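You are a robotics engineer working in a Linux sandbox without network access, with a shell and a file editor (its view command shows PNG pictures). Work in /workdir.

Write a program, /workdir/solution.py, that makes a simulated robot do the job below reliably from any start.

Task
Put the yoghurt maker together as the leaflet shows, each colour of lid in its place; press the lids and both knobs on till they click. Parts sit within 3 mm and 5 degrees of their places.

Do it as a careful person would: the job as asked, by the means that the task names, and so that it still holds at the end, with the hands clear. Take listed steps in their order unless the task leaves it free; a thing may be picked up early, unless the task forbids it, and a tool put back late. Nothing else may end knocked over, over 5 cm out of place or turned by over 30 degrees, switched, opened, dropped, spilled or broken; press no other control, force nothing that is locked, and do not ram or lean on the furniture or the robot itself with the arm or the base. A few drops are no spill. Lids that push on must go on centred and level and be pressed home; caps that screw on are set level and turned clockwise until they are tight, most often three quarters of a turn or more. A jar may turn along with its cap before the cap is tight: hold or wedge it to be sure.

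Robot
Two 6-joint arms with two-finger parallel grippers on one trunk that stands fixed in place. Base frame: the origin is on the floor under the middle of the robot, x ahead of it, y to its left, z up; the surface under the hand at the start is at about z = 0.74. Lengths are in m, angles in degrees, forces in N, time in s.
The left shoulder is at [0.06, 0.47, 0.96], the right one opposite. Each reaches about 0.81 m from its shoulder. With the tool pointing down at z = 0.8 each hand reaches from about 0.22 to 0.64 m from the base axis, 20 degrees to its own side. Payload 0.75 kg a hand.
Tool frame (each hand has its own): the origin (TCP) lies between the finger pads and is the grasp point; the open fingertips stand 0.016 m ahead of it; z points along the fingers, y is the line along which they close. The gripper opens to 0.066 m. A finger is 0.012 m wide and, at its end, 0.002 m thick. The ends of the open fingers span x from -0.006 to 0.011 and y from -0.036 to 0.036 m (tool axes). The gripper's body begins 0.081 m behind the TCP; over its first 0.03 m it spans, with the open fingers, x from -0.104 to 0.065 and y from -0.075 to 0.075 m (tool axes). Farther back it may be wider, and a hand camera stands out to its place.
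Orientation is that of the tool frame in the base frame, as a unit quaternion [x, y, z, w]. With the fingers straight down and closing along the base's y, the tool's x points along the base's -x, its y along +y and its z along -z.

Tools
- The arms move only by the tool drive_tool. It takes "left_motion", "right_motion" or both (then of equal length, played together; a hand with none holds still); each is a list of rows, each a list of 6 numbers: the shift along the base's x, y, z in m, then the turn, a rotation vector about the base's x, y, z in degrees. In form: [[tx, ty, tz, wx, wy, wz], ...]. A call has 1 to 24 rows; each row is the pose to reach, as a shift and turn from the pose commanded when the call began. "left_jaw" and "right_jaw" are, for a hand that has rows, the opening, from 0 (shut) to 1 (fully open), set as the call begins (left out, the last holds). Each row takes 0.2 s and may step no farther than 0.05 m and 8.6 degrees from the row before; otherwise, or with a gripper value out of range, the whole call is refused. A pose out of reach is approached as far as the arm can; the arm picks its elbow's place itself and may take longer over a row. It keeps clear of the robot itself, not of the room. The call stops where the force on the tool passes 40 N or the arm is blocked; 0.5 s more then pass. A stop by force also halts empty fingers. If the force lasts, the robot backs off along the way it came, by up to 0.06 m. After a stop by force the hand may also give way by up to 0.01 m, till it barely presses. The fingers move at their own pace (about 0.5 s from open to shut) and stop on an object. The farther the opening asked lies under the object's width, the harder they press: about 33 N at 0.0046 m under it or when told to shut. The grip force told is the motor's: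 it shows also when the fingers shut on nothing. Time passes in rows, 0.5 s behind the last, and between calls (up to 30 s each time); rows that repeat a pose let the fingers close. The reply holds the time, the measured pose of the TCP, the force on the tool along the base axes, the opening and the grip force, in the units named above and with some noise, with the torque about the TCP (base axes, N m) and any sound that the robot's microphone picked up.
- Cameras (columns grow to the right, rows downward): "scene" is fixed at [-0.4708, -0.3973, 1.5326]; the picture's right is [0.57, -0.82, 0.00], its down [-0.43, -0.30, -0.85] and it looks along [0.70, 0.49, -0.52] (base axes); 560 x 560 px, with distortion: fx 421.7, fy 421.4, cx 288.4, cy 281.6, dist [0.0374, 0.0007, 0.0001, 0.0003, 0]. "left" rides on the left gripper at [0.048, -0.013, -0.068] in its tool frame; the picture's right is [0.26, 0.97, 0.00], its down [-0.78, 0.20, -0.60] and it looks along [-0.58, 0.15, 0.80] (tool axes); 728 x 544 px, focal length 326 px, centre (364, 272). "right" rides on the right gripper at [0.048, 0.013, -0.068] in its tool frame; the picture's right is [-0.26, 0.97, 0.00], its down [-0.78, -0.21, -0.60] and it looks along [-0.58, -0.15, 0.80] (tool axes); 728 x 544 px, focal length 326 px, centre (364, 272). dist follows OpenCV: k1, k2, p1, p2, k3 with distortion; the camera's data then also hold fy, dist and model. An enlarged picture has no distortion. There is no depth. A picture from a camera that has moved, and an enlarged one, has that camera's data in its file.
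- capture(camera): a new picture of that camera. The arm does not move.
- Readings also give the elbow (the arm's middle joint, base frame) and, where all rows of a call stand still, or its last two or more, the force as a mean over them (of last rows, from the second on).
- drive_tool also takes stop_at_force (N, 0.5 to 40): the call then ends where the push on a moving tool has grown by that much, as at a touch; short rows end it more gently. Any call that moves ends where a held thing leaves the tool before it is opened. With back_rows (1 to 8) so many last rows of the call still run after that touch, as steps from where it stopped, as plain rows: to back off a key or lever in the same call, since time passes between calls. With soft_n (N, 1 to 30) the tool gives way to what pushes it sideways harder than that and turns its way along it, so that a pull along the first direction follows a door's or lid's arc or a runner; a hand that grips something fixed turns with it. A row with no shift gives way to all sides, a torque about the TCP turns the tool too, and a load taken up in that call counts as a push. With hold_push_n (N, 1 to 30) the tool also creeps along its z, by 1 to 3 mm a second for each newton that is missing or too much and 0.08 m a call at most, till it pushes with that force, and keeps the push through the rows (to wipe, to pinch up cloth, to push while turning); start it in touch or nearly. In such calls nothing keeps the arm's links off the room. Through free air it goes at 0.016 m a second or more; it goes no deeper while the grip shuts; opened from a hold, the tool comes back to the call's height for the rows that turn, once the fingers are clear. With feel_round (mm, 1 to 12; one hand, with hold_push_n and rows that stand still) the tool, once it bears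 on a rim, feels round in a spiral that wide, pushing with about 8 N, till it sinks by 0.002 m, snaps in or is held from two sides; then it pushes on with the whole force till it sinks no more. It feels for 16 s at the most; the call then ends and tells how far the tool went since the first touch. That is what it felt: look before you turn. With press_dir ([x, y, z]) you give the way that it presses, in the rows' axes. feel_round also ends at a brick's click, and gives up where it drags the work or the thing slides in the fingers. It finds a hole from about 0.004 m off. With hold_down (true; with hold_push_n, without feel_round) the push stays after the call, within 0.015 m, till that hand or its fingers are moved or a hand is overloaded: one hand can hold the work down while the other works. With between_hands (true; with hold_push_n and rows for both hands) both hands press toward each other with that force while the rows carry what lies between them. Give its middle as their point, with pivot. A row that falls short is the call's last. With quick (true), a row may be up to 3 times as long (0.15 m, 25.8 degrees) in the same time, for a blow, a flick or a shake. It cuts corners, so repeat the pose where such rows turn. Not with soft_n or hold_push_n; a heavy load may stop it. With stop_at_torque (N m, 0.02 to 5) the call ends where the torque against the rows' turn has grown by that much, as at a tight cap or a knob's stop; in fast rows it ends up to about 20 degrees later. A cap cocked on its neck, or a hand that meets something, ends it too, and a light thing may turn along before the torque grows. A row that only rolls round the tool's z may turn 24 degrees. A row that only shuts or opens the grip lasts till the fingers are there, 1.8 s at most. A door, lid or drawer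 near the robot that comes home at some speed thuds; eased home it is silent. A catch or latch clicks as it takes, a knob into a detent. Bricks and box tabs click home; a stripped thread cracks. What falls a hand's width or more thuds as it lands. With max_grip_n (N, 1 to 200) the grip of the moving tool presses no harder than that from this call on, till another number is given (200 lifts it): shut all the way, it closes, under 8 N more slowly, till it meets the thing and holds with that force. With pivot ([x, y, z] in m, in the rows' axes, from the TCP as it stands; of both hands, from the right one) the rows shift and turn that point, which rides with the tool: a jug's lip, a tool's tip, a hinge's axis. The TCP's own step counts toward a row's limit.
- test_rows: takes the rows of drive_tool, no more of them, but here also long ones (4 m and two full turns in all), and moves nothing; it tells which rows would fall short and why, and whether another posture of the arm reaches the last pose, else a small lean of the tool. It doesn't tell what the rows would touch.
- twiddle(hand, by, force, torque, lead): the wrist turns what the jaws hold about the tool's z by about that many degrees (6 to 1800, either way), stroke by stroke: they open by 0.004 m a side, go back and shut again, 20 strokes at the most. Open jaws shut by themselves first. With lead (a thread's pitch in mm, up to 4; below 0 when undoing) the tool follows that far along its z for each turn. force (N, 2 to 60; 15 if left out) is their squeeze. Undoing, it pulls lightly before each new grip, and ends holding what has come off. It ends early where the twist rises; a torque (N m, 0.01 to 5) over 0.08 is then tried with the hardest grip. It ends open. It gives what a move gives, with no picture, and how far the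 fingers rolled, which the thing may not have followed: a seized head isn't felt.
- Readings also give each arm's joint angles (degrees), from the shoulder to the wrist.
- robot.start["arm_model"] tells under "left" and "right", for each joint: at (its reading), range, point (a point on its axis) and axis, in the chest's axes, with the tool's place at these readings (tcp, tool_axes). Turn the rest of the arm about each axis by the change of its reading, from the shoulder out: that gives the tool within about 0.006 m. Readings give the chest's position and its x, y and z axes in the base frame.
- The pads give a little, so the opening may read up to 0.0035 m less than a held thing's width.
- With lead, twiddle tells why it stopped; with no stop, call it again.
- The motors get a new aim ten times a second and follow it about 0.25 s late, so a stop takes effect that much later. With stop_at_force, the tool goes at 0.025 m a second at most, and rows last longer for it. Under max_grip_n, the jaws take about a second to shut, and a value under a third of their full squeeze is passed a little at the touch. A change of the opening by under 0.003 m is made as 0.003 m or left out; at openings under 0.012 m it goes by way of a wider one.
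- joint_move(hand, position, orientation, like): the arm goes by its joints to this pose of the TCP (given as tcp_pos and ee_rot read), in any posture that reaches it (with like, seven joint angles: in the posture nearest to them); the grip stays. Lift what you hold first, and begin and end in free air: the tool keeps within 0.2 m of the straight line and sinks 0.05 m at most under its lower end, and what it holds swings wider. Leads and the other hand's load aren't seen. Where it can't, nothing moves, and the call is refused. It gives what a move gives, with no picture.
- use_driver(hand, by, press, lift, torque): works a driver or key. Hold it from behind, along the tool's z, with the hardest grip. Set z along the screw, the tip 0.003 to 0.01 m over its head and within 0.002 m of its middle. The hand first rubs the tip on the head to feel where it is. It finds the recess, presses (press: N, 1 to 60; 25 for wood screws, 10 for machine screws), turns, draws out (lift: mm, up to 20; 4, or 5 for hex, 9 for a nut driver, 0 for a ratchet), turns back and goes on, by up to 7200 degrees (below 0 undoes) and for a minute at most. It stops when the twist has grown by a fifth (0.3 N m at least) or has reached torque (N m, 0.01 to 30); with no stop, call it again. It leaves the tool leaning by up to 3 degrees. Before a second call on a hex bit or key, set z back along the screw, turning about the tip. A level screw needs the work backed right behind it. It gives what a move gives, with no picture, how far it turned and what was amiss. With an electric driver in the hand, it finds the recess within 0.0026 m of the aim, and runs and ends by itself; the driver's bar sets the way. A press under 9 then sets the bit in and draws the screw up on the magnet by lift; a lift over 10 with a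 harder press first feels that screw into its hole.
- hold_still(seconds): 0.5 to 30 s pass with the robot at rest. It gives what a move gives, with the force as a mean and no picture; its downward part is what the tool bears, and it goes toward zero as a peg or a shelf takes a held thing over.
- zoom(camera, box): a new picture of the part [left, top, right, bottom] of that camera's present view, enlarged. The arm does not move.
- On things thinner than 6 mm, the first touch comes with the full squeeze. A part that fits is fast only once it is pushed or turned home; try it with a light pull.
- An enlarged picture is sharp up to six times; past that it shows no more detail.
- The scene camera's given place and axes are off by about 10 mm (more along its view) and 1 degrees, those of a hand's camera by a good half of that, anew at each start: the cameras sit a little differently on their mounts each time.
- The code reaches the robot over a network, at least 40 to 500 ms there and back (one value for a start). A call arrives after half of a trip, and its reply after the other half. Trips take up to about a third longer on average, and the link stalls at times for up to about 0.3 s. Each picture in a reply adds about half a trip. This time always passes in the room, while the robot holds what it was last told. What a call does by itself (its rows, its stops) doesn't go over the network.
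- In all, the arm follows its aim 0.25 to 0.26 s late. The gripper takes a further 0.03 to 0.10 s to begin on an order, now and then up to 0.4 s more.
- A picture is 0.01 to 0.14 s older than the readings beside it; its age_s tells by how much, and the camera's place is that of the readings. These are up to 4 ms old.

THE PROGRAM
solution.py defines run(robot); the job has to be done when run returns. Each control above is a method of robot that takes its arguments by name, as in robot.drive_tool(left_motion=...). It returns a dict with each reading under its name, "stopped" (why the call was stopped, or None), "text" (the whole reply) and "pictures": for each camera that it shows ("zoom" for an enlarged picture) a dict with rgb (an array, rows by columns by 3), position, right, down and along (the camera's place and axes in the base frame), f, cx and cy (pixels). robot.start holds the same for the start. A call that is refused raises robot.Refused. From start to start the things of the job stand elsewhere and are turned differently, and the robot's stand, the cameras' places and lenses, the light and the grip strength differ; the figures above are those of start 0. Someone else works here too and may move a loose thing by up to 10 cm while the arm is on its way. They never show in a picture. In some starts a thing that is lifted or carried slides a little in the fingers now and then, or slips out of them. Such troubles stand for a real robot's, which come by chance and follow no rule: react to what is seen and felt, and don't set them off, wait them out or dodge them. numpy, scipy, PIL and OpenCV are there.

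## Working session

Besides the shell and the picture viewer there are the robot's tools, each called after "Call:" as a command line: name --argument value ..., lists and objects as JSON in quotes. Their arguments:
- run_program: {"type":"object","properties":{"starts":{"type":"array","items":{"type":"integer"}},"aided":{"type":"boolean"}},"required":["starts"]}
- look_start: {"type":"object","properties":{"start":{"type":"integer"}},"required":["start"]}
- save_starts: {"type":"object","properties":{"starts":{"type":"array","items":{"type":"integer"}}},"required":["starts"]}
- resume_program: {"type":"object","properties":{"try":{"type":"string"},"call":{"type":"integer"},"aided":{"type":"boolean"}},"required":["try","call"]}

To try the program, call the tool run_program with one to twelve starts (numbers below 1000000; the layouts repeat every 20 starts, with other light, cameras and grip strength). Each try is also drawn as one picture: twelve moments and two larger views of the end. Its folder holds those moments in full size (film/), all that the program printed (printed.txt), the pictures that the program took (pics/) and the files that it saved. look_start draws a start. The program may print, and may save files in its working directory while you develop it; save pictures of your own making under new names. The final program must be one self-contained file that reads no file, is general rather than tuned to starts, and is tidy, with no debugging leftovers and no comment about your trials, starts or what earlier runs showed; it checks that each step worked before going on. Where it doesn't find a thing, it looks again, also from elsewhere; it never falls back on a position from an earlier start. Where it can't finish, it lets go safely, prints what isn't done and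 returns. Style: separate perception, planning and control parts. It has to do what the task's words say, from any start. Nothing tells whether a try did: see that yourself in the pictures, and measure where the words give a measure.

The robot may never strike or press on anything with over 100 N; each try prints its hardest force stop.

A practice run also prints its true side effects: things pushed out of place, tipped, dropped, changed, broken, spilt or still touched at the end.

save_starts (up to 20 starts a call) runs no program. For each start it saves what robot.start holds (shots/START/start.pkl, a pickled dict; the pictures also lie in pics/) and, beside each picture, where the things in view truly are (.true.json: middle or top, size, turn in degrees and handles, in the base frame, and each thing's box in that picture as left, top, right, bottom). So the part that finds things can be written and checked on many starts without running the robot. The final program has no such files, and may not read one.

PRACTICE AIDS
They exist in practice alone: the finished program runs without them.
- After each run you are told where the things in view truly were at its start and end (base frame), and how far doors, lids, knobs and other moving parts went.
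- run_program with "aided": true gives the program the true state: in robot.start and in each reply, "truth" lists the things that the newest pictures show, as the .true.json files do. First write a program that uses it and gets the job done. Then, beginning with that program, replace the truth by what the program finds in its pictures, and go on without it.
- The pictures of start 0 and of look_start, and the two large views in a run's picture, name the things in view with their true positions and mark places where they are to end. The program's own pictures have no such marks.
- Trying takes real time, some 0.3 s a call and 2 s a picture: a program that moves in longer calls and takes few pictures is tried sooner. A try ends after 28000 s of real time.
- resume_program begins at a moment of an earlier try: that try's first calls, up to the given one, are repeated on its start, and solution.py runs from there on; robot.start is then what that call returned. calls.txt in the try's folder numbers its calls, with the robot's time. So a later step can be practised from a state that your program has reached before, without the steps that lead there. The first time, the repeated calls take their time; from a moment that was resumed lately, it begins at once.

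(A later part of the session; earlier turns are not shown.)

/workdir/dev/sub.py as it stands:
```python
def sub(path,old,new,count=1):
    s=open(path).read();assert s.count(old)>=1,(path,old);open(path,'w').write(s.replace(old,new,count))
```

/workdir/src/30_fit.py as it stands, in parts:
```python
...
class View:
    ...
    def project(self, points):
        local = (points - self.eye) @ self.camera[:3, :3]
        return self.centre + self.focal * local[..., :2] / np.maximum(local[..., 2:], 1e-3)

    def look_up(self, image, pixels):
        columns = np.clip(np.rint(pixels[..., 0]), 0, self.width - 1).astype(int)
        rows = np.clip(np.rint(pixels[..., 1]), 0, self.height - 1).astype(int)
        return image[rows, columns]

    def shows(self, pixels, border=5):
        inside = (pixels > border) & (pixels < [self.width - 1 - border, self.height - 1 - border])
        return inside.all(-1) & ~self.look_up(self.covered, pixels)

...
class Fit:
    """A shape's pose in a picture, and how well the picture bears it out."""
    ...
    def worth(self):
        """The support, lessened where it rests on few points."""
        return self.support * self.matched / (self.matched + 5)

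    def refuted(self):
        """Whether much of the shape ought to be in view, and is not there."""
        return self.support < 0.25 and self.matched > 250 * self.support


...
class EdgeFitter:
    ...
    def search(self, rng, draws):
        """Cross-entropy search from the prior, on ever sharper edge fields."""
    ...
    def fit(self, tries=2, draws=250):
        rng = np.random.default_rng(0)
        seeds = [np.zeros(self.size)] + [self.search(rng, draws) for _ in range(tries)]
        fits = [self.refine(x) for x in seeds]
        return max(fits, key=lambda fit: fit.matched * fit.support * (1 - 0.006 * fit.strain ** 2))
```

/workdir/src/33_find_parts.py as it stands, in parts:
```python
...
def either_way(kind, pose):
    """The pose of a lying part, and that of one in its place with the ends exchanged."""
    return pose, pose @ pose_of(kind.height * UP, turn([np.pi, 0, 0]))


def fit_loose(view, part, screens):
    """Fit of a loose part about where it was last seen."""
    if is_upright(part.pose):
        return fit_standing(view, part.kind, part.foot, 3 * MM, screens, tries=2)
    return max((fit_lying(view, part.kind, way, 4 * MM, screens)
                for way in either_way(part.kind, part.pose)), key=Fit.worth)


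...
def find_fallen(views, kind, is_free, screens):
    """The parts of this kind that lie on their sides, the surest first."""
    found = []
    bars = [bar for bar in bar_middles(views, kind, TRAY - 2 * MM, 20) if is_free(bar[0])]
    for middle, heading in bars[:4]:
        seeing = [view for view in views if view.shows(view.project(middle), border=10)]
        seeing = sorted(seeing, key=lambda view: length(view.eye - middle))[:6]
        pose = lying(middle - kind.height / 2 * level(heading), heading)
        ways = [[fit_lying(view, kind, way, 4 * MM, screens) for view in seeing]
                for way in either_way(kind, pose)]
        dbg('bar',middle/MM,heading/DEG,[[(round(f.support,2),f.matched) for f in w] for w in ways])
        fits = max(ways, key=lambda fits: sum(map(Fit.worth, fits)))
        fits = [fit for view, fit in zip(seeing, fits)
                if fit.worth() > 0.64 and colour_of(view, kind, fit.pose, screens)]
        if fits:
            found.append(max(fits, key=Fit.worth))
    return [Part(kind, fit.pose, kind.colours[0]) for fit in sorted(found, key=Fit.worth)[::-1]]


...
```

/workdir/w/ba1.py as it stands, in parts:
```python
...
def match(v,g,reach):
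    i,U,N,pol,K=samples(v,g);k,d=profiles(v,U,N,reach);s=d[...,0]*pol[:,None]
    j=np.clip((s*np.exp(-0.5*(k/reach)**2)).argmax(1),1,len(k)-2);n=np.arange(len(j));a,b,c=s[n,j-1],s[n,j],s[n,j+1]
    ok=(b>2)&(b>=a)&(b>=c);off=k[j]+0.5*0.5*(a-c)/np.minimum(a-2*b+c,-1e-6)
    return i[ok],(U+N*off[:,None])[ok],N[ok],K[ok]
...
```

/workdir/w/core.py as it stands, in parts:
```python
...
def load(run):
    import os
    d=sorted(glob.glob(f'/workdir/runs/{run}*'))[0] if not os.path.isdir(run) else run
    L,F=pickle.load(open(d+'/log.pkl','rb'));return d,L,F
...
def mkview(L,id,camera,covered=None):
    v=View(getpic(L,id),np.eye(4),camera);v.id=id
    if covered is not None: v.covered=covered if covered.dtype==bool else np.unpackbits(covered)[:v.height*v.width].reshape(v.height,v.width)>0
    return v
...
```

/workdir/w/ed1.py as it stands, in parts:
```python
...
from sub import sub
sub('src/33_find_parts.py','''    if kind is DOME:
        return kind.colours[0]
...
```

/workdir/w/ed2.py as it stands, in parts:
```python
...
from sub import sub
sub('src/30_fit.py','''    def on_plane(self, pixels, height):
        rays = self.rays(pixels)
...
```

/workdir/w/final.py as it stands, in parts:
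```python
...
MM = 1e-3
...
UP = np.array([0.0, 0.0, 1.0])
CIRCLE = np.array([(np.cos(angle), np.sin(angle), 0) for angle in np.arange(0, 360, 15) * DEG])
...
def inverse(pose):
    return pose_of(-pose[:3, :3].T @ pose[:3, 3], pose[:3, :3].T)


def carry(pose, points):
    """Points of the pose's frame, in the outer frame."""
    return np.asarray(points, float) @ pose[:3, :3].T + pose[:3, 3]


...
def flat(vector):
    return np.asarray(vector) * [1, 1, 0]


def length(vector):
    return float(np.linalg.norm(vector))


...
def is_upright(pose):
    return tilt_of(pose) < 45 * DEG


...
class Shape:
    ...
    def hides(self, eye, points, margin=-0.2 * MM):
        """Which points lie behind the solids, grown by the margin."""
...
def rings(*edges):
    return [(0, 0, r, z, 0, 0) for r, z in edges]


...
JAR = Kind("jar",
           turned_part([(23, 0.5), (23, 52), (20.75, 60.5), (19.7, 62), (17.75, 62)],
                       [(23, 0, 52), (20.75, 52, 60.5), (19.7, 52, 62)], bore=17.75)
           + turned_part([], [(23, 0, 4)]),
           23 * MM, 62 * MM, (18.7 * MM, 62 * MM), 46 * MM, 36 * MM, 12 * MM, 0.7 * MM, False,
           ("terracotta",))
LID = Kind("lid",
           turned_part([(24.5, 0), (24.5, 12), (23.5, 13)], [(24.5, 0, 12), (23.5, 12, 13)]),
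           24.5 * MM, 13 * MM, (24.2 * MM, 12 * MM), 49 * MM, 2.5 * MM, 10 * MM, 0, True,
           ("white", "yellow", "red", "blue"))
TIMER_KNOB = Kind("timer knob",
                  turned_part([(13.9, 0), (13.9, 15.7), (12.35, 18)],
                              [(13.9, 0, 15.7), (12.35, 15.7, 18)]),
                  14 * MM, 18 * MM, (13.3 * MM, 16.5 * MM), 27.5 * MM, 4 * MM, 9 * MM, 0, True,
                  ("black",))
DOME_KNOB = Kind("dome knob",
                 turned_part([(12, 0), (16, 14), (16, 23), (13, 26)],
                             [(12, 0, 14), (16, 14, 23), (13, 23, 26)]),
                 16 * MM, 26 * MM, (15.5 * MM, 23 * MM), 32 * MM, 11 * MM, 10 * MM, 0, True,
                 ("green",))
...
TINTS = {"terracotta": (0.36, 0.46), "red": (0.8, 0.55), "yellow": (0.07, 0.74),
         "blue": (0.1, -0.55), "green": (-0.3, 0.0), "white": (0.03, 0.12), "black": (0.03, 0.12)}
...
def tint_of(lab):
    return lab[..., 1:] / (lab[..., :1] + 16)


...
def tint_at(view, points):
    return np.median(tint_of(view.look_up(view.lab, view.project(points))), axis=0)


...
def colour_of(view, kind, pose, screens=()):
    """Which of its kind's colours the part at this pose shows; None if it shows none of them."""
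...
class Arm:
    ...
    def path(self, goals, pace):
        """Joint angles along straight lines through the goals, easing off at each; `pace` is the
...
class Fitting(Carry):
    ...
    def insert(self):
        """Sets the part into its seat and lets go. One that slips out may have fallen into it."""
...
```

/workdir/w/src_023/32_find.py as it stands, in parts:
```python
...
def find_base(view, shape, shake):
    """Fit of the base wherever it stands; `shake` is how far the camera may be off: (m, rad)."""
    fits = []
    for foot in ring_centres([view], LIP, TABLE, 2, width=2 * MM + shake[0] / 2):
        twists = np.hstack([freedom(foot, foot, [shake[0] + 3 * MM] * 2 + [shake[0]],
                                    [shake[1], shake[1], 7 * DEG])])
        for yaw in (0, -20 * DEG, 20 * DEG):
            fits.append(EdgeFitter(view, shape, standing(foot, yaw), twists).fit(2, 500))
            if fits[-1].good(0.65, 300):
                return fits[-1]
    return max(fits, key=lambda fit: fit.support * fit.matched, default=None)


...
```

```bash
cd /workdir && cat > w/ed3.py <<'EOF'
import sys; sys.path.insert(0,'dev')
from sub import sub
sub('src/30_fit.py','''    def refuted(self):''','''    def evidence(self):
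        """Ranks fits of which some have more edges in view than others."""
        return self.support * self.matched

    def refuted(self):''')
sub('src/30_fit.py','key=lambda fit: fit.matched * fit.support * (1 - 0.006 * fit.strain ** 2))','key=lambda fit: fit.evidence() * (1 - 0.006 * fit.strain ** 2))')
sub('src/32_find.py','key=lambda fit: fit.support * fit.matched, default=None','key=Fit.evidence, default=None')
sub('src/33_find_parts.py','for way in either_way(part.kind, part.pose)), key=Fit.worth)','for way in either_way(part.kind, part.pose)), key=Fit.evidence)')
sub('src/33_find_parts.py','sum(map(Fit.worth, fits)))','sum(map(Fit.evidence, fits)))')
sub('src/33_find_parts.py','fit.worth() > 0.64 and','fit.worth() > 0.6 and')
sub('src/33_find_parts.py','in bars[:4]:','in bars[:7]:')
EOF
python3 w/ed3.py; sed -n '/^def find_fallen/,/^def bare/p' src/33_find_parts.py; python3 w/sum.py 024_start16 024_start18 024_start2 024_start9 2>&1 | cut -c1-200 | head -90
```

```text
def find_fallen(views, kind, is_free, screens):
    """The parts of this kind that lie on their sides, the surest first."""
    found = []
    bars = [bar for bar in bar_middles(views, kind, TRAY - 2 * MM, 20) if is_free(bar[0])]
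    for middle, heading in bars[:7]:
        seeing = [view for view in views if view.shows(view.project(middle), border=10)]
        seeing = sorted(seeing, key=lambda view: length(view.eye - middle))[:6]
        pose = lying(middle - kind.height / 2 * level(heading), heading)
        ways = [[fit_lying(view, kind, way, 4 * MM, screens) for view in seeing]
                for way in either_way(kind, pose)]
        dbg('bar',middle/MM,heading/DEG,[[(round(f.support,2),f.matched) for f in w] for w in ways])
        fits = max(ways, key=lambda fits: sum(map(Fit.evidence, fits)))
        fits = [fit for view, fit in zip(seeing, fits)
                if fit.worth() > 0.6 and colour_of(view, kind, fit.pose, screens)]
        if fits:
            found.append(max(fits, key=Fit.worth))
    return [Part(kind, fit.pose, kind.colours[0]) for fit in sorted(found, key=Fit.worth)[::-1]]


def bare_spots(views, feet, radius=0.033):
##### 024_start16 [ 666 1426.9] real 1430.16 cpu 162.88 MB 554
[  58  115.7] ===== jar 7 terracotta right tilt 28.00 from [ 670.58 -408.73  740.16] spot None
     [  72  148.1]       truth stoneware jar [ 682. -482.  763.] tilt 90 yaw 7.00
     [  72  148.1]    >> drive_tool ['stopped in row 5 (right hand): the held thing left the tool; the commanded pose is now the measured one']
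     [  73  149.5] TROUBLE the jar has slipped from the fingers
[  98  193.1] ===== jar 7 terracotta right tilt TURN from [ 675.48 -448.04  766.43] spot [ 0.63 -0.41  0.76]
     [ 110  233.2]       truth stoneware jar [ 679. -483.  842.] tilt 90 yaw 7.00
     [ 111  235.6]       truth stoneware jar [ 633. -421.  875.] tilt 90 yaw 163.00
     [ 113  237.6]       truth stoneware jar [ 621. -440.  848.] tilt 90 yaw 165.00
     [ 114  241.9]       truth stoneware jar [ 620. -444.  776.] tilt 90 yaw 161.00
     [ 115  243.5]       truth stoneware jar [ 620. -444.  763.] tilt 90 yaw 169.00
     [ 118  248.2]       truth stoneware jar [ 614. -443.  763.] tilt 90 yaw -10.00
[ 118  248.2] ===== jar 7 terracotta right tilt TURN from [ 625.67 -411.91  763.  ] spot [ 0.57 -0.08  0.74]
     [ 128  272.0]       truth stoneware jar [ 615. -444.  850.] tilt 90 yaw -12.00
     [ 129  277.0]       truth stoneware jar [ 585. -354.  863.] tilt 69 yaw -15.00
     [ 130  281.8]       truth stoneware jar [ 535. -206.  877.] tilt 24 yaw 26.00
[ 159  335.2] ===== LAY right [ 468.16 -220.93  745.64] [ 479.94 -249.61  768.64] 112.33
     [ 168  363.1]       truth stoneware jar [ 462. -199.  896.] tilt 39 yaw 140.00
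     [ 169  367.3]       truth stoneware jar [ 441. -157.  883.] tilt 86 yaw 51.00
     [ 170  371.3]       truth stoneware jar [ 429. -139.  876.] tilt 89 yaw 21.00
     [ 172  373.8]       truth stoneware jar [ 470. -222.  871.] tilt 90 yaw 22.00
     [ 173  378.8]       truth stoneware jar [ 470. -223.  779.] tilt 90 yaw 22.00
     [ 174  380.4]       truth stoneware jar [ 471. -220.  769.] tilt 89 yaw 22.00
     [ 178  385.9]       truth stoneware jar [ 463. -223.  769.] tilt 90 yaw 23.00
[ 205  436.2] ===== jar 2 terracotta right tilt TURN from [ 472.81 -251.51  770.29] spot [ 0.47 -0.22  0.75]
     [ 217  483.2]       truth stoneware jar [ 462. -225.  873.] tilt 90 yaw 23.00
     [ 218  487.7]       truth stoneware jar [ 449. -192.  885.] tilt 78 yaw 59.00
     [ 219  492.1]       truth stoneware jar [ 421. -126.  900.] tilt 26 yaw 129.00
[ 226  510.5] ===== jar 2 terracotta right tilt 0.00 from [ 469.2  -220.7   747.64] spot [ 0.31 -0.05  0.74]
     [ 239  535.6]    >> drive_tool ['heard: thud', 'stopped in row 6 (right hand): the held thing left the tool; the commanded pose is now the measured on
     [ 240  537.0] TROUBLE the jar has slipped from the fingers
[ 337  712.1] ===== LAY right [ 537.86 -290.4   745.36] [293.43 -36.24 763.  ] 291.91
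     [ 348  742.1]       truth stoneware jar [ 492. -254.  897.] tilt 37 yaw -142.00
     [ 349  746.9]       truth stoneware jar [ 399. -188.  887.] tilt 85 yaw -16.00
     [ 350  751.6]       truth stoneware jar [ 351. -159.  879.] tilt 90 yaw 22.00
     [ 352  754.8]       truth stoneware jar [309. -65. 877.] tilt 91 yaw 22.00
     [ 353  759.9]       truth stoneware jar [306. -64. 773.] tilt 90 yaw 21.00
     [ 354  761.3]       truth stoneware jar [307. -62. 763.] tilt 91 yaw 22.00
[ 381  804.1] ===== jar 1 terracotta right tilt TURN from [291.33 -35.26 763.25] spot [ 0.35 -0.08  0.74]
     [ 397  856.5]       truth stoneware jar [283. -51. 886.] tilt 69 yaw 39.00
     [ 398  861.3]       truth stoneware jar [244. -24. 900.] tilt 25 yaw 43.00
[ 496 1066.4] ===== LAY right [ 468.17 -290.2   745.89] [ 486.62 -315.11  768.89] 126.53
     [ 505 1089.0]       truth stoneware jar [ 408. -309.  769.] tilt 90 yaw -63.00
     [ 505 1089.0]    >> drive_tool ['stopped in row 6 (right hand): the held thing left the tool; the commanded pose is now the measured one']
     [ 505 1089.0] NOTE setup failed the jar has slipped from the fingers
     [ 505 1089.0] TROUBLE the jar has slipped from the fingers
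[ 533 1139.4] ===== jar 3 terracotta right tilt TURN from [ 433.23 -294.59  770.19] spot [ 0.65 -0.17  0.76]
     [ 545 1172.7]       truth stoneware jar [ 407. -308.  875.] tilt 90 yaw -62.00
     [ 546 1175.5]       truth stoneware jar [ 596. -205.  875.] tilt 90 yaw -70.00
     [ 548 1177.4]       truth stoneware jar [ 621. -185.  873.] tilt 90 yaw -72.00
     [ 549 1182.5]       truth stoneware jar [ 622. -185.  769.] tilt 90 yaw -70.00
     [ 550 1183.9]       truth stoneware jar [ 622. -185.  763.] tilt 90 yaw -69.00
     [ 551 1185.9]       truth stoneware jar [ 620. -180.  763.] tilt 90 yaw -71.00
     [ 552 1187.6]       truth stoneware jar [ 618. -174.  763.] tilt 90 yaw -69.00
[ 552 1187.6] ===== jar 3 terracotta right tilt TURN from [ 649.69 -173.94  763.  ] spot [ 0.47 -0.29  0.75]
     [ 564 1206.2]       truth stoneware jar [ 618. -174.  875.] tilt 90 yaw -69.00
     [ 565 1211.8]       truth stoneware jar [ 547. -286.  894.] tilt 42 yaw -147.00
[ 622 1320.7] ===== jar 4 terracotta right tilt 56.00 from [ 781.94 -267.38  740.8 ] spot [ 0.31 -0.05  0.74]
     [ 636 1352.3]       truth stoneware jar [ 711. -277.  889.] tilt 23 yaw 134.00
     [ 637 1356.9]       truth stoneware jar [ 584. -292.  894.] tilt 20 yaw -164.00
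   {'hover': 7, 'pressed': 8, 'urged': 4, 'seated': 7, 'legs': 22, 'snap': 0}
##### 024_start18 [ 716 1500.9] real 1519.34 cpu 229.72 MB 570
[  84  164.9] ===== LAY right [ 467.95 -223.07  745.24] [ 366.61 -106.17  763.  ] 122.40
     [  93  192.3]       truth stoneware jar [ 414. -167.  898.] tilt 39 yaw 139.00
     [  94  197.2]       truth stoneware jar [317. -68. 883.] tilt 87 yaw 62.00
     [  95  201.9]       truth stoneware jar [277. -24. 875.] tilt 90 yaw 33.00
     [  97  204.6]       truth stoneware jar [349. -77. 873.] tilt 90 yaw 33.00
     [  98  209.8]       truth stoneware jar [351. -77. 777.] tilt 90 yaw 33.00
     [  99  211.4]       truth stoneware jar [351. -74. 765.] tilt 94 yaw 36.00
     [ 102  214.7]       truth stoneware jar [354. -73. 762.] tilt 91 yaw 35.00
     [ 103  216.6]       truth stoneware jar [366. -64. 763.] tilt 90 yaw 34.00
[ 209  430.4] ===== jar 2 terracotta right tilt 0.00 from [ 286.06 -564.93  736.57] spot [ 0.32 -0.06  0.74]
     [ 212  466.1] sighted 0.15 45 [-6.91  1.99 -5.15] 731.42 terracotta
     [ 214  468.7] TROUBLE the jar has gone from its place
[ 244  532.3] ===== jar 2 terracotta right tilt TURN from [380.15 -93.45 766.7 ] spot [ 0.32 -0.08  0.74]
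     [ 257  576.8]       truth stoneware jar [364. -65. 871.] tilt 90 yaw 33.00
     [ 258  581.9]       truth stoneware jar [343. -77. 890.] tilt 49 yaw 85.00
[ 265  599.1] ===== jar 2 terracotta left tilt 24.00 from [320.2  -79.47 740.  ] spot None
     [ 270  620.4] sighted 0.22 72 [-15.01   0.48  11.05] 751.05 terracotta
     [ 272  623.1] TROUBLE the jar has gone from its place
[ 347  754.5] ===== LAY right [ 467.41 -293.22  744.96] [ 483.31 -319.83  767.96] 120.85
     [ 359  785.3]       truth stoneware jar [ 460. -279.  893.] tilt 67 yaw -89.00
     [ 360  790.5]       truth stoneware jar [ 469. -258.  877.] tilt 90 yaw 32.00
     [ 362  792.2]       truth stoneware jar [ 469. -291.  878.] tilt 91 yaw 33.00
     [ 363  797.3]       truth stoneware jar [ 468. -293.  778.] tilt 91 yaw 32.00
     [ 364  798.6]       truth stoneware jar [ 471. -291.  769.] tilt 91 yaw 32.00
[ 393  846.5] ===== jar 6 terracotta right tilt TURN from [ 480.93 -322.49  770.01] spot [ 0.54 -0.36  0.75]
     [ 404  892.2]       truth stoneware jar [ 485. -316.  885.] tilt 72 yaw 8.00
     [ 405  897.0]       truth stoneware jar [ 522. -351.  898.] tilt 26 yaw -11.00
[ 441  967.8] ===== FAR [ 797.62 -403.31  740.  ] 52.00
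```

```bash
cd /workdir && awk -F'[][ ]+' '$2>=104 && $2<=300' runs/024_start18/log.txt | grep -v "part lid\|part dome\|part timer" | cut -c1-220; grep -h "part jar" runs/024_*/log.txt | awk '{print $NF, $0}' | sort -n | head -20 | cut -c1-120
```

```text
[ 130  263.0] part jar terracotta [ 467.6  -293.28  744.72] 0.80
[ 130  263.0] part jar terracotta [ 467.25 -363.48  744.45] 0.79
[ 130  263.0] part jar terracotta [ 537.67 -293.34  745.1 ] 0.72
[ 130  263.0] part jar terracotta [ 538.46 -223.44  744.64] 0.71
[ 130  263.0] part jar terracotta [ 537.92 -363.94  744.41] 0.58
[ 130  263.0] bar [363.5 -68.  767. ] 120.00 [[(0.71, 100), (0.85, 68), (0.86, 74), (0.83, 50), (0.74, 75)], [(0.63, 60), (0.69, 86), (0.66, 81), (0.43, 49), (0.87, 33)]]
[ 130  263.0] bar [201.5  26.5 767. ] 90.00 [[(0.34, 27), (0.42, 19), (0.26, 35)], [(0.25, 34), (0.28, 20), (0.32, 19)]]
[ 130  263.0] bar [ 200.  -105.5  767. ] 90.00 [[(0.44, 17)], [(0.19, 20)]]
[ 130  263.0] bar [518. 652. 767.] 0.00 [[(0.52, 22)], [(0.46, 18)]]
[ 169  336.0] part jar terracotta [ 538.21 -223.45  744.75] 0.85
[ 169  336.0] part jar terracotta [ 467.37 -293.2   744.83] 0.81
[ 169  336.0] part jar terracotta [ 466.32 -362.84  744.99] 0.80
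[ 169  336.0] part jar terracotta [ 537.22 -363.25  744.53] 0.75
[ 169  336.0] part jar terracotta [ 537.21 -293.1   745.16] 0.74
[ 169  336.0] bar [363.5 -68.  767. ] 120.00 [[(0.8, 132), (0.84, 92), (0.82, 82), (0.71, 100), (0.84, 79), (0.85, 68)], [(0.75, 83), (0.68, 105), (0.71, 104), (0.63, 60), (0.39, 61), (0.69, 86)]]
[ 169  336.0] bar [201.5  32.5 767. ] 90.00 [[(0.38, 27), (0.21, 25), (0.41, 18)], [(0.28, 39), (0.3, 20), (0.43, 22)]]
[ 169  336.0] bar [680.  659.5 767. ] 0.00 [[(0.34, 24), (0.38, 15), (0.45, 14), (0.48, 13)], [(0.36, 43), (0.35, 30), (0.43, 18), (0.57, 21)]]
[ 169  336.0] bar [203. 553. 767.] 90.00 [[(0.42, 37)], [(0.41, 57)]]
[ 209  430.4] part jar terracotta [ 538.24 -223.57  744.83] 0.85
[ 209  430.4] part jar terracotta [ 537.3  -293.35  745.11] 0.84
[ 209  430.4] part jar terracotta [ 467.6  -293.24  745.03] 0.81
[ 209  430.4] part jar terracotta [ 537.27 -363.51  745.03] 0.80
[ 209  430.4] part jar terracotta [ 467.17 -363.09  745.07] 0.80
[ 209  430.4] part jar terracotta [ 286.06 -564.93  736.57] 0.48
[ 209  430.4] ===== jar 2 terracotta right tilt 0.00 from [ 286.06 -564.93  736.57] spot [ 0.32 -0.06  0.74]
[ 212  466.1] sighted 0.15 45 [-6.91  1.99 -5.15] 731.42 terracotta
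[ 214  468.7] TROUBLE the jar has gone from its place
[ 218  481.1] base 0.67 894 [-0.06  0.4   0.07  0.07 -0.03 -0.06]
[ 244  532.3] part jar terracotta [ 467.28 -293.29  744.81] 0.82
[ 244  532.3] part jar terracotta [ 466.29 -363.7   744.49] 0.78
[ 244  532.3] part jar terracotta [ 538.29 -223.41  744.64] 0.75
[ 244  532.3] part jar terracotta [ 537.54 -293.49  744.49] 0.70
[ 244  532.3] part jar terracotta [ 537.49 -363.82  744.42] 0.63
[ 244  532.3] bar [365. -68. 767.] 120.00 [[(0.82, 45), (0.84, 72), (0.73, 74)], [(0.47, 50), (0.66, 80), (0.84, 32)]]
[ 244  532.3] bar [200.  31. 767.] 90.00 [[(0.38, 28), (0.2, 25)], [(0.23, 31), (0.45, 27)]]
[ 244  532.3] bar [ 198.5 -123.5  767. ] 90.00 [[(0.43, 20)], [(0.23, 21)]]
[ 244  532.3] bar [513.5 652.  767. ] 0.00 [[(0.48, 21)], [(0.45, 21)]]
[ 244  532.3] ===== jar 2 terracotta right tilt TURN from [380.15 -93.45 766.7 ] spot [ 0.32 -0.08  0.74]
[ 249  563.7] sighted 0.66 150 [ 1.4   2.67 -4.23] 762.47 terracotta
[ 249  563.7] mind 0.90 595
[ 250  566.2] above [ 0.32 -2.05 -2.46]
[ 251  569.1] down [-0.18 -3.   -5.36]
[ 255  573.1] settled [ 0.08 -0.94 -1.15]
[ 256  574.8] gripped 45.00 32.80
[ 257  576.8]       truth stoneware jar [364. -65. 871.] tilt 90 yaw 33.00
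[ 258  581.9]       truth stoneware jar [343. -77. 890.] tilt 49 yaw 85.00
[ 260  586.9] held 0.80 159 [ 0.41 -0.26 -0.03  0.01 -0.09 -0.  ] 45.00
[ 260  586.9] mind 0.00 0
[ 262  594.8]       truth stoneware jar [321. -79. 783.] tilt 1 yaw 103.00
[ 263  596.3]       truth stoneware jar [322. -79. 771.] tilt 1 yaw 104.00
[ 263  596.3] put [0.2  0.53 0.64] [-10.   -8.5   6.4]
[ 265  599.1] ===== jar 2 terracotta left tilt 24.00 from [320.2  -79.47 740.  ] spot None
[ 269  620.4]       truth stoneware jar [277. -42. 771.] tilt 0 yaw 97.00
[ 270  620.4] sighted 0.22 72 [-15.01   0.48  11.05] 751.05 terracotta
[ 272  623.1] TROUBLE the jar has gone from its place
[ 274  625.8] base 0.79 1021 [-0.4  -0.25  0.17  0.02 -0.03  0.07]
[ 299  662.3] part jar terracotta [ 467.41 -293.22  744.96] 0.80
[ 299  662.3] part jar terracotta [ 467.15 -363.39  744.55] 0.80
[ 299  662.3] part jar terracotta [276.13 -43.24 739.69] 0.78
[ 299  662.3] part jar terracotta [ 537.56 -293.33  745.09] 0.72
[ 299  662.3] part jar terracotta [ 538.28 -223.29  744.77] 0.71
[ 299  662.3] part jar terracotta [ 538.06 -363.96  744.34] 0.60
[ 299  662.3] ===== jar 2 terracotta left tilt 24.00 from [276.13 -43.24 739.69] spot None
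0.39 [ 739 1386.5] part jar terracotta [ 298.32 -561.93  735.59] 0.39
0.46 [ 554 1184.9] part jar terracotta [ 789.47 -403.07  745.59] 0.46
0.48 [ 209  430.4] part jar terracotta [ 286.06 -564.93  736.57] 0.48
0.51 [ 361  735.5] part jar terracotta [ 721.46 -200.44  740.81] 0.51
0.52 [ 595 1263.7] part jar terracotta [ 793.31 -403.08  742.08] 0.52
0.54 [ 268  531.8] part jar terracotta [ 721.42 -200.35  740.72] 0.54
0.54 [ 533 1139.4] part jar terracotta [ 781.94 -267.38  740.8 ] 0.54
0.57 [  58  125.5] part jar terracotta [ 539.85 -359.12  744.84] 0.57
0.58 [  58  112.9] part jar terracotta [ 537.4  -363.85  744.4 ] 0.58
0.58 [  58  116.5] part jar terracotta [ 721.81 -200.7   741.04] 0.58
0.58 [ 130  263.0] part jar terracotta [ 537.92 -363.94  744.41] 0.58
0.58 [ 482 1047.4] part jar terracotta [ 794.41 -404.3   741.68] 0.58
0.60 [ 299  662.3] part jar terracotta [ 538.06 -363.96  744.34] 0.60
0.60 [ 475 1024.3] part jar terracotta [ 781.99 -266.57  741.59] 0.60
0.61 [ 205  436.2] part jar terracotta [ 538.53 -360.27  744.03] 0.61
0.61 [ 447  981.3] part jar terracotta [ 795.51 -453.54  740.42] 0.61
0.62 [  58  115.7] part jar terracotta [ 538.59 -360.05  744.83] 0.62
0.62 [  98  193.1] part jar terracotta [ 538.58 -360.04  745.05] 0.62
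0.63 [ 244  532.3] part jar terracotta [ 537.49 -363.82  744.42] 0.63
0.66 [  58  125.5] part jar terracotta [ 539.61 -218.96  744.88] 0.66
```

```bash
cd /workdir && cat w/mont.py; cat > w/b4.py <<'EOF'
exec(open('w/core.py').read())
d,L,F=load('024_start18')
cov={}
for f in F:
    if f['covered'] is not None:cov[f['id']]=f['covered']
ims=[]
for f in F:
    p=f['fit']['pose'];s,n=f['fit']['support'],f['fit']['matched']
    ly=abs(p[2,2])<.5 and len(f['shape']['rings'])==5
    if (f['n'] in(169,) and ly and s>.78 and n>60 and abs(p[0,3]-.38)<.05) or (f['n']==209 and length(p[:2,3]-[.286,-.565])<.015 and s>.4 and len(f['shape']['rings'])==5):
        v=mkview(L,f['id'],f['camera'],cov[f['id']])
        out=[]
        for c in([(0.81, 1), (0.77, 0.9), (0.77, 0.8)],[(1, 0.3), (1, 0.6)]):
            pts=carry(p,np.vstack([r*JAR.radius*CIRCLE+z*JAR.height*UP for r,z in c]));b=inverse(p)
            seen=v.shows(v.project(pts))&~JAR.shape.hides(carry(b,v.eye),carry(b,pts),-.5*MM)
            t=tint_of(v.look_up(v.lab,v.project(pts[seen])))
            out.append((int(seen.sum()),np.median(t,0).round(2) if seen.any() else None,int((np.linalg.norm(t-TINTS['terracotta'],axis=1)<.2).sum())))
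        print(f['n'],f['id'],round(s,2),n,out)
        u=v.project(carry(p,.03*UP)).astype(int);im=cv2.copyMakeBorder(v.rgb,80,80,80,80,cv2.BORDER_CONSTANT)
        ims.append(cv2.resize(im[u[1]:u[1]+160,u[0]:u[0]+160],(320,320)))
ims=ims[:8]+[np.zeros_like(ims[0])]*max(0,8-len(ims))
cv2.imwrite('w/a.png',np.vstack([np.hstack(ims[:4]),np.hstack(ims[4:8])])[...,::-1])
EOF
rm -f w/a.png; python3 w/b4.py
```

```text
import pickle, numpy as np, sys
from PIL import Image, ImageDraw
def mont(ims, cols, name, labels=None):
    w=max(i.shape[1] for i in ims); h=max(i.shape[0] for i in ims)
    rows=(len(ims)+cols-1)//cols
    M=Image.new('RGB',(w*cols,h*rows))
    d=ImageDraw.Draw(M)
    for k,i in enumerate(ims):
        M.paste(Image.fromarray(i),((k%cols)*w,(k//cols)*h))
        if labels: d.text(((k%cols)*w+3,(k//cols)*h+3),str(labels[k]),fill=(0,255,0))
    M.save(name)
if __name__=='__main__':
    S=[pickle.load(open(f'shots/{s}/start.pkl','rb')) for s in range(20)]
    for g in range(0,20,4):
        ims=[];lab=[]
        for s in range(g,g+4):
            for c in ['scene','left','right']:
                ims.append(S[s]['pictures'][c]['rgb']);lab.append(f'{s} {c}')
        mont(ims,3,f'w/m{g}.png',lab)
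    import json
    for s in range(20):
        T=json.load(open(f'shots/{s}/pics/000_scene.true.json'))['things']
        print(s,S[s]['left_tcp_pos'],S[s]['right_tcp_pos'],S[s]['chest position'],S[s]['chest axes'][0])
        for t in T:
            if 'jar' not in t['name']: print('   ',t['name'],t['centre'],t['size'],t['yaw'],t['foot_top_z'])
        print('    jars',[tuple(t['centre']) for t in T if t['name'].endswith('jar')], set(t['name'] for t in T), set(tuple(t['size']) for t in T if 'jar' in t['name']))
        print('    lids',[tuple(t['centre']) for t in T if t['name'].endswith('lid')])
169 (132, 'left') 0.8 132 [(31, array([0.27, 0.43], dtype=float32), 27), (26, array([0.34, 0.48], dtype=float32), 22)]
169 (151, 'right') 0.84 92 [(9, array([0.3 , 0.47], dtype=float32), 9), (26, array([0.28, 0.47], dtype=float32), 20)]
169 (149, 'right') 0.82 82 [(6, array([0.3 , 0.45], dtype=float32), 6), (26, array([0.31, 0.48], dtype=float32), 22)]
169 (153, 'right') 0.84 79 [(3, array([0.31, 0.49], dtype=float32), 3), (26, array([0.3 , 0.47], dtype=float32), 22)]
169 (107, 'right') 0.85 68 [(6, array([0.3 , 0.46], dtype=float32), 6), (26, array([0.3 , 0.49], dtype=float32), 21)]
209 (199, 'left') 0.59 24 [(31, array([0.25, 0.51], dtype=float32), 28), (26, array([0.18, 0.42], dtype=float32), 14)]
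```

View /workdir/w/a.png

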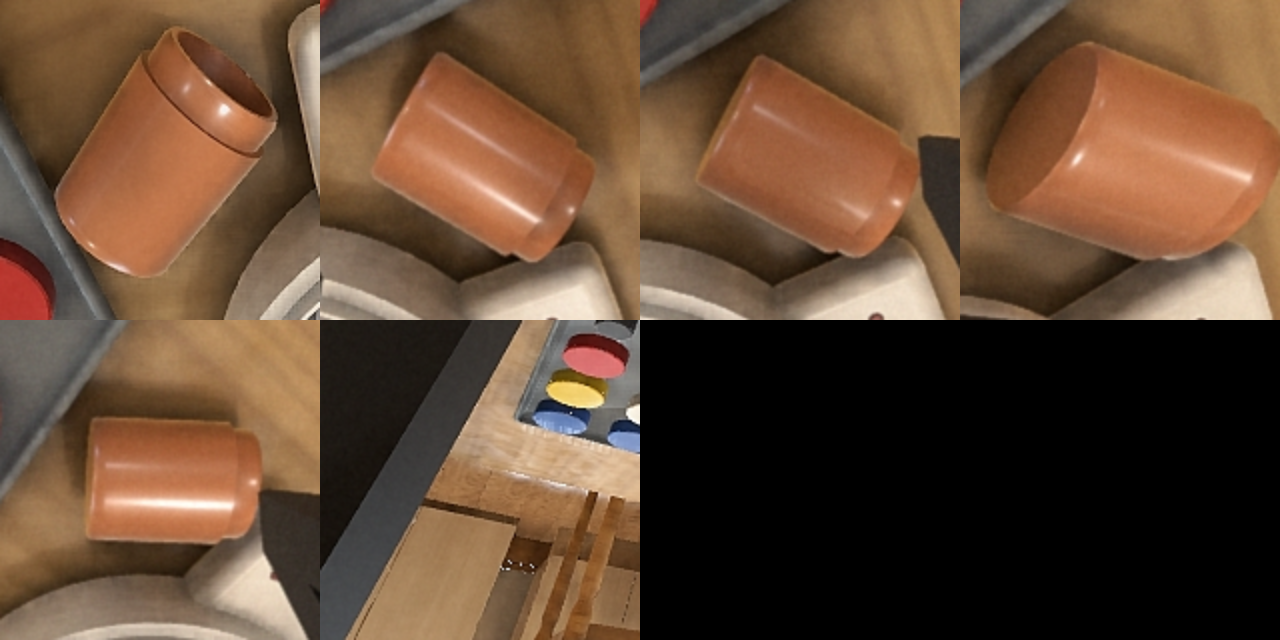

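```bash
cd /workdir && for n in 130 169 209 244; do echo "-- $n"; grep "^\[ $n .*part [ldt]" runs/024_start18/log.txt | cut -c15-100; done; awk -F'[][ ]+' '$2>=100 && $2<=106' runs/024_start18/log.txt | cut -c1-160
```

```text
-- 130
part timer knob black [ 328.33 -152.17  744.4 ] 0.88
part dome knob green [ 468.1  -152.75  744.97] 0.86
part dome clear [451.87 269.16 740.37] 0.84
part lid blue [ 397.38 -362.81  744.45] 0.80
part lid yellow [ 397.48 -222.52  745.38] 0.74
part lid red [ 397.71 -152.51  745.29] 0.73
part lid white [ 397.36 -292.65  745.1 ] 0.72
part lid blue [ 326.15 -362.36  746.3 ] 0.59
part lid yellow [ 326.1  -292.33  746.43] 0.57
-- 169
part dome knob green [ 468.13 -152.77  745.12] 0.94
part timer knob black [ 328.17 -152.25  744.34] 0.88
part dome clear [451.77 269.23 740.38] 0.84
part lid blue [ 396.96 -362.72  744.89] 0.80
part lid red [ 397.78 -152.47  745.39] 0.74
part lid yellow [ 397.22 -222.55  745.54] 0.74
part lid blue [ 325.47 -362.4   746.17] 0.72
part lid white [ 396.97 -292.65  745.41] 0.72
part lid yellow [ 325.95 -292.33  746.03] 0.66
-- 209
part dome knob green [ 468.17 -152.83  745.14] 0.94
part dome clear [451.97 269.51 740.99] 0.91
part timer knob black [ 328.3  -152.24  744.69] 0.88
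part lid yellow [ 397.57 -222.57  745.51] 0.85
part lid blue [ 397.08 -362.93  745.09] 0.81
part lid white [ 397.1  -292.69  745.41] 0.80
part lid red [ 397.95 -152.51  745.4 ] 0.78
part lid yellow [ 326.98 -292.3   745.79] 0.77
part lid red [ 328.19 -222.41  744.97] 0.77
part lid blue [ 326.27 -362.29  745.31] 0.75
-- 244
part dome knob green [ 467.83 -152.89  744.94] 0.89
part dome clear [451.86 269.02 740.26] 0.84
part lid red [ 397.47 -152.63  745.1 ] 0.73
part lid blue [ 396.53 -362.82  744.94] 0.72
part lid white [ 396.85 -292.78  745.51] 0.71
part timer knob black [ 328.27 -152.17  744.14] 0.71
part lid yellow [ 396.92 -222.67  745.52] 0.70
part lid red [ 326.95 -221.82  744.54] 0.68
part lid yellow [ 325.9  -292.43  746.47] 0.59
part lid blue [ 326.18 -362.38  746.16] 0.57
[ 101  213.6] put [0.48 4.23 1.41] [-3.8 -5.5 10.5]
[ 102  214.7]       truth stoneware jar [354. -73. 762.] tilt 91 yaw 35.00
[ 103  216.6]       truth stoneware jar [366. -64. 763.] tilt 90 yaw 34.00
```

```bash
cd /workdir && cat > w/b5.py <<'EOF'
exec(open('w/core.py').read())
d,L,F=load('024_start18')
cov={}
for f in F:
    if f['covered'] is not None:cov[f['id']]=f['covered']
for n in (130,169,209):
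    fs=[f for f in F if f['n']==n and len(f['shape']['rings'])==3 and abs(f['shape']['rings'][0][2]-.0245)<1e-4]
    print(n,sorted({tuple((f['expected'][:2,3]/MM).round().astype(int).tolist()) for f in fs}))
    for f in fs:
        if length(f['expected'][:2,3]-[.328,-.222])<.012:
            v=mkview(L,f['id'],f['camera'],cov[f['id']]);print('   ',f['id'],round(f['fit']['support'],2),f['fit']['matched'],colour_of(v,LID,f['fit']['pose']))
EOF
python3 w/b5.py; grep -c "" runs/02[12]_*/log.txt | head -3; for r in runs/02[12]_*; do echo -n "$r: "; grep "part dome clear" $r/log.txt | cut -c2-5 | tr '\n' ' '; echo; done
```

```text
130 [(320, -147), (326, -362), (326, -292), (327, -222), (396, -363), (398, -293), (398, -222), (398, -152), (465, -292), (470, -152), (535, -221)]
    (119, 'right') 0.7 69 None
169 [(319, -152), (326, -362), (326, -292), (327, -222), (366, 7), (396, -363), (398, -293), (398, -222), (398, -152), (464, -290), (470, -154)]
    (119, 'right') 0.7 69 None
    (132, 'left') 0.69 35 red
    (161, 'right') 0.62 67 None
209 [(320, -149), (326, -362), (327, -293), (327, -222), (398, -363), (398, -293), (398, -222), (398, -152), (465, -292), (470, -154), (535, -221)]
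    (119, 'right') 0.7 69 None
    (132, 'left') 0.69 35 red
    (161, 'right') 0.62 67 None
    (171, 'right') 0.68 72 red
    (173, 'right') 0.75 76 red
    (183, 'right') 0.75 74 red
    (195, 'left') 0.84 61 red
    (199, 'left') 1.0 36 None
runs/021_start20/log.txt:477
runs/021_start21/log.txt:499
runs/021_start22/log.txt:417
runs/021_start20:   58  255 
runs/021_start21:   58   79  100  244 
runs/021_start22:   58  148 
runs/021_start23:   58 
runs/021_start33:   58   79  100  319 
runs/021_start35:   58   79  100  343 
runs/021_start36:   58   79  100 
runs/021_start37:   58  461 
runs/022_start24:   58 
runs/022_start25:   58  480 
runs/022_start26:   58   79  333 
runs/022_start27:   61 
runs/022_start28:   58   79  100 
runs/022_start29:   58 
runs/022_start30:   58 
runs/022_start31:   58  340 
```

```bash
cd /workdir && cat > w/b6.py <<'EOF'
exec(open('w/core.py').read())
import re,collections
for run in sorted(glob.glob('runs/0[12][0-9]_*')):
    if not re.search(r'/(01[89]|02[1-4])_',run):continue
    got=collections.defaultdict(list)
    for l in open(run+'/log.txt'):
        m=re.match(r'\[ *(\d+) .*?\] part (.*?) \[(.*)\] (\S+)',l)
        if m:got[int(m[1])].append((m[2],np.array(m[3].split(),float),float(m[4])))
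    ks=sorted(got)
    for a,b in zip(ks,ks[1:]):
        if b-a<42 and len(got[b])>len(got[a]):
            print(run[5:],a,'->',b,[(n,p[:2].round().tolist(),w) for n,p,w in got[b] if not any(length(p[:2]-q[:2])<8 for _,q,_ in got[a])])
EOF
python3 w/b6.py; cat > w/b5.py <<'EOF'
exec(open('w/core.py').read())
d,L,F=load('024_start18')
cov={}
for f in F:
    if f['covered'] is not None:cov[f['id']]=f['covered']
ims=[]
for f in F:
    if f['n']==209 and len(f['shape']['rings'])==3 and abs(f['shape']['rings'][0][2]-.0245)<1e-4 and length(f['expected'][:2,3]-[.328,-.222])<.012:
        v=mkview(L,f['id'],f['camera'],cov[f['id']]);p=f['fit']['pose']
        pts=carry(p,np.vstack([r*LID.radius*CIRCLE+LID.height*UP for r in(.3,.6)]))
        print(f['id'],tint_at(v,pts),np.median(v.look_up(v.lab,v.project(pts)),0))
        u=v.project(carry(p,.01*UP)).astype(int);im=cv2.copyMakeBorder(v.rgb,100,100,100,100,cv2.BORDER_CONSTANT)
        ims.append(cv2.resize(im[u[1]:u[1]+200,u[0]:u[0]+200],(300,300)))
ims=ims[:8]+[np.zeros_like(ims[0])]*max(0,8-len(ims))
cv2.imwrite('w/a.png',np.vstack([np.hstack(ims[:4]),np.hstack(ims[4:8])])[...,::-1])
EOF
rm -f w/a.png; python3 w/b5.py
```

```text
018_start1 79 -> 100 [('lid red', [278.0, -168.0], 0.67)]
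019_start13 1286 -> 1309 [('lid red', [533.0, -145.0], 0.77), ('jar terracotta', [311.0, -237.0], 0.46)]
019_start15 79 -> 100 [('jar terracotta', [416.0, -289.0], 0.8), ('lid red', [274.0, -220.0], 0.73), ('lid blue', [275.0, -360.0], 0.65)]
019_start15 249 -> 270 [('lid red', [275.0, -219.0], 0.75), ('lid blue', [275.0, -359.0], 0.67)]
019_start15 319 -> 340 [('lid red', [274.0, -220.0], 0.7), ('lid blue', [275.0, -360.0], 0.66)]
019_start15 407 -> 428 [('lid red', [274.0, -219.0], 0.67), ('lid blue', [275.0, -360.0], 0.66)]
019_start15 477 -> 498 [('lid red', [275.0, -219.0], 0.68), ('lid blue', [275.0, -359.0], 0.64)]
021_start21 79 -> 100 [('lid red', [278.0, -169.0], 0.66)]
021_start33 79 -> 100 [('lid red', [322.0, -220.0], 0.73)]
021_start35 79 -> 100 [('lid blue', [275.0, -359.0], 0.68), ('lid red', [274.0, -219.0], 0.63)]
021_start36 79 -> 100 [('lid red', [328.0, -221.0], 0.7)]
022_start26 58 -> 79 [('jar terracotta', [548.0, -358.0], 0.66)]
022_start28 79 -> 100 [('lid red', [283.0, -174.0], 0.72)]
023_start1 490 -> 517 [('lid red', [278.0, -168.0], 0.67)]
023_start1 608 -> 631 [('jar terracotta', [786.0, -354.0], 0.58)]
023_start1 726 -> 751 [('lid red', [353.0, -121.0], 0.66)]
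023_start1 751 -> 778 [('lid red', [279.0, -167.0], 0.73), ('jar terracotta', [785.0, -353.0], 0.56)]
023_start15 79 -> 100 [('lid blue', [276.0, -359.0], 0.67)]
023_start15 202 -> 229 [('lid blue', [275.0, -359.0], 0.65)]
023_start15 521 -> 544 [('jar terracotta', [747.0, -217.0], 0.63)]
023_start15 544 -> 568 [('lid blue', [276.0, -359.0], 0.65)]
023_start15 666 -> 694 [('lid red', [274.0, -219.0], 0.74)]
023_start4 958 -> 985 [('jar terracotta', [784.0, -417.0], 0.51)]
024_start18 169 -> 209 [('lid red', [328.0, -222.0], 0.77), ('jar terracotta', [286.0, -565.0], 0.48)]
024_start4 700 -> 739 [('jar terracotta', [298.0, -562.0], 0.39)]
(119, 'right') [0.61 0.38] [49.71 39.92 24.95]
(132, 'left') [0.73 0.5 ] [39.93 41.04 27.93]
(161, 'right') [0.6  0.37] [49.59 39.45 24.55]
(171, 'right') [0.88 0.62] [39.49 48.94 34.21]
(173, 'right') [0.88 0.61] [38.29 47.96 33.5 ]
(183, 'right') [0.8  0.54] [47.39 50.7  34.04]
(195, 'left') [0.73 0.44] [43.07 42.67 26.12]
(199, 'left') [0.54 0.25] [59.9  40.8  18.91]
```

View /workdir/w/a.png

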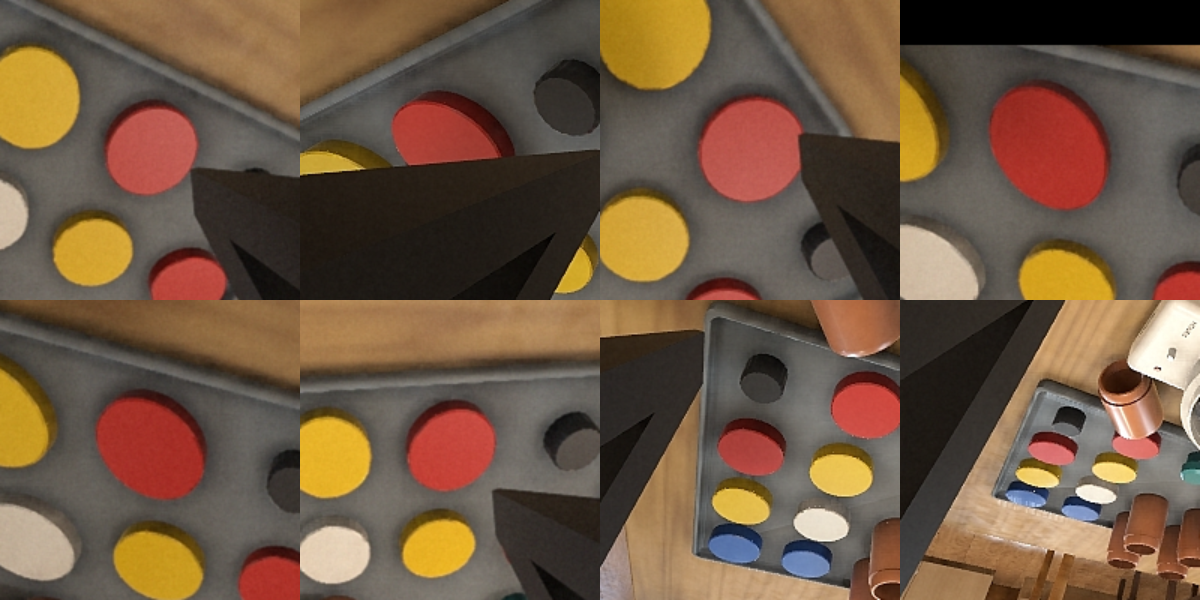

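```bash
cd /workdir && cat w/plot.py; cat > w/t1.py <<'EOF'
exec(open('w/core.py').read())
import re,collections,itertools
KIND={k.name:k for k in (JAR,LID,TIMER_KNOB,DOME_KNOB)}
def kind_of(f):
    r=f['shape']['rings']
    for k in KIND.values():
        if r.shape==k.shape.rings.shape and np.allclose(r,k.shape.rings):return k
FACES={'top':[(0.3, 1), (0.6, 1)],'mouth':[(0.81, 1), (0.77, 0.9), (0.77, 0.8)],'wall':[(1, 0.3), (1, 0.6)]}
rows=[]
for run in sorted(glob.glob('runs/0[12][0-9]_*')):
    if not re.search(r'/(019|02[1-2])_',run):continue
    parts=[];seat=[];last=0
    for l in open(run+'/log.txt'):
        m=re.match(r'\[ *(\d+) .*?\] part (jar|lid|timer knob|dome knob) (\w+) \[(.*)\] (\S+)',l)
        if m and int(m[1])<=100 and float(m[5])>.55:parts.append((m[2],m[3],np.array(m[4].split(),float)*MM))
        m=re.match(r'\[ *(\d+) .*?\] ===== (.*?) (\w+) (left|right) tilt',l)
        if m:seat.append((int(m[1]),m[2],m[3]))
    if not seat:continue
    first=seat[0][0]
    d,L,F=load(run);cov={};v=None
    F.sort(key=lambda f:(f['id'] or (0,''),f['covered'] is None))
    for f in F:
        if f['covered'] is not None:cov[f['id']]=f['covered']
        k=kind_of(f);p=f['fit']['pose'];s,n=f['fit']['support'],f['fit']['matched']
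        if k is None or s<.4 or n<20 or not is_upright(p) or f['id'] is None:continue
        if f['n']<=first:
            near=[c for name,c,q in parts if name==k.name and length(flat(q-p[:3,3]))<5*MM]
            label,where=(near[0] if near else 'false'),'survey'
        elif len(f['screens']) and s>.5 and n>40:
            _,name,c=[x for x in seat if x[0]<f['n']][-1]
            if not name.startswith(k.name):continue
            label,where=c,'close'
        else:continue
        if v is None or v.id!=f['id']:v=mkview(L,f['id'],f['camera'],cov.get(f['id']))
        for face in (['mouth','wall'] if k is JAR else ['top']):
            pts=carry(p,np.vstack([r*k.radius*CIRCLE+z*k.height*UP for r,z in FACES[face]]));b=inverse(p)
            seen=v.shows(v.project(pts))&~k.shape.hides(carry(b,v.eye),carry(b,pts),-.5*MM)
            if seen.sum()>=6:rows.append((run[5:],f['n'],f['id'],k.name,face,label,where,s,n,*tint_at(v,pts[seen]),float(np.median(v.look_up(v.lab,v.project(pts[seen]))[:,0])),p[0,3],p[1,3]))
    del L,F
pickle.dump(rows,open('w/tints.pkl','wb'));print(len(rows))
EOF
time python3 w/t1.py
```

```text
import numpy as np,cv2
def panel(x,y,c=None,title='',W=330,H=260,line=False,xl=None,yl=None):
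    im=np.full((H,W,3),255,np.uint8);x=np.asarray(x,float);y=np.asarray(y,float)
    def lim(v):a,b=v.min(),v.max();p=(b-a)*.07+1e-9;return a-p,b+p
    x0,x1=xl or lim(x);y0,y1=yl or lim(y)
    px=lambda v:int(35+(v-x0)/(x1-x0)*(W-40));py=lambda v:int(H-18-(v-y0)/(y1-y0)*(H-36))
    def ticks(a,b):
        s=10**np.floor(np.log10((b-a)/2));s*=[k for k in(1,2,5,10) if (b-a)/(s*k)<8][0];return np.arange(np.ceil(a/s),np.floor(b/s)+1)*s
    for t in ticks(x0,x1):cv2.line(im,(px(t),16),(px(t),H-18),(215,)*3 if abs(t)>1e-9 else (120,)*3);cv2.putText(im,f'{t:.3g}',(px(t)-10,H-5),0,.35,(0,0,0))
    for t in ticks(y0,y1):cv2.line(im,(35,py(t)),(W,py(t)),(215,)*3 if abs(t)>1e-9 else (120,)*3);cv2.putText(im,f'{t:.3g}',(1,py(t)+3),0,.35,(0,0,0))
    c=np.zeros(len(x)) if c is None else np.clip(c,-1,1)
    for k,(a,b,v) in enumerate(zip(x,y,c)):
        cv2.circle(im,(px(a),py(b)),2,(int(-min(v,0)*255),40,int(max(v,0)*255)),-1)
        if line and k:cv2.line(im,(px(x[k-1]),py(y[k-1])),(px(a),py(b)),(150,150,150))
    cv2.putText(im,title,(40,12),0,.45,(0,0,0));return im
def grid(rows,path='/workdir/w/a.png'):cv2.imwrite(path,np.vstack([np.hstack(r) for r in rows]))
5426
real	0m25.268s
user	0m20.594s
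sys	0m1.815s
```

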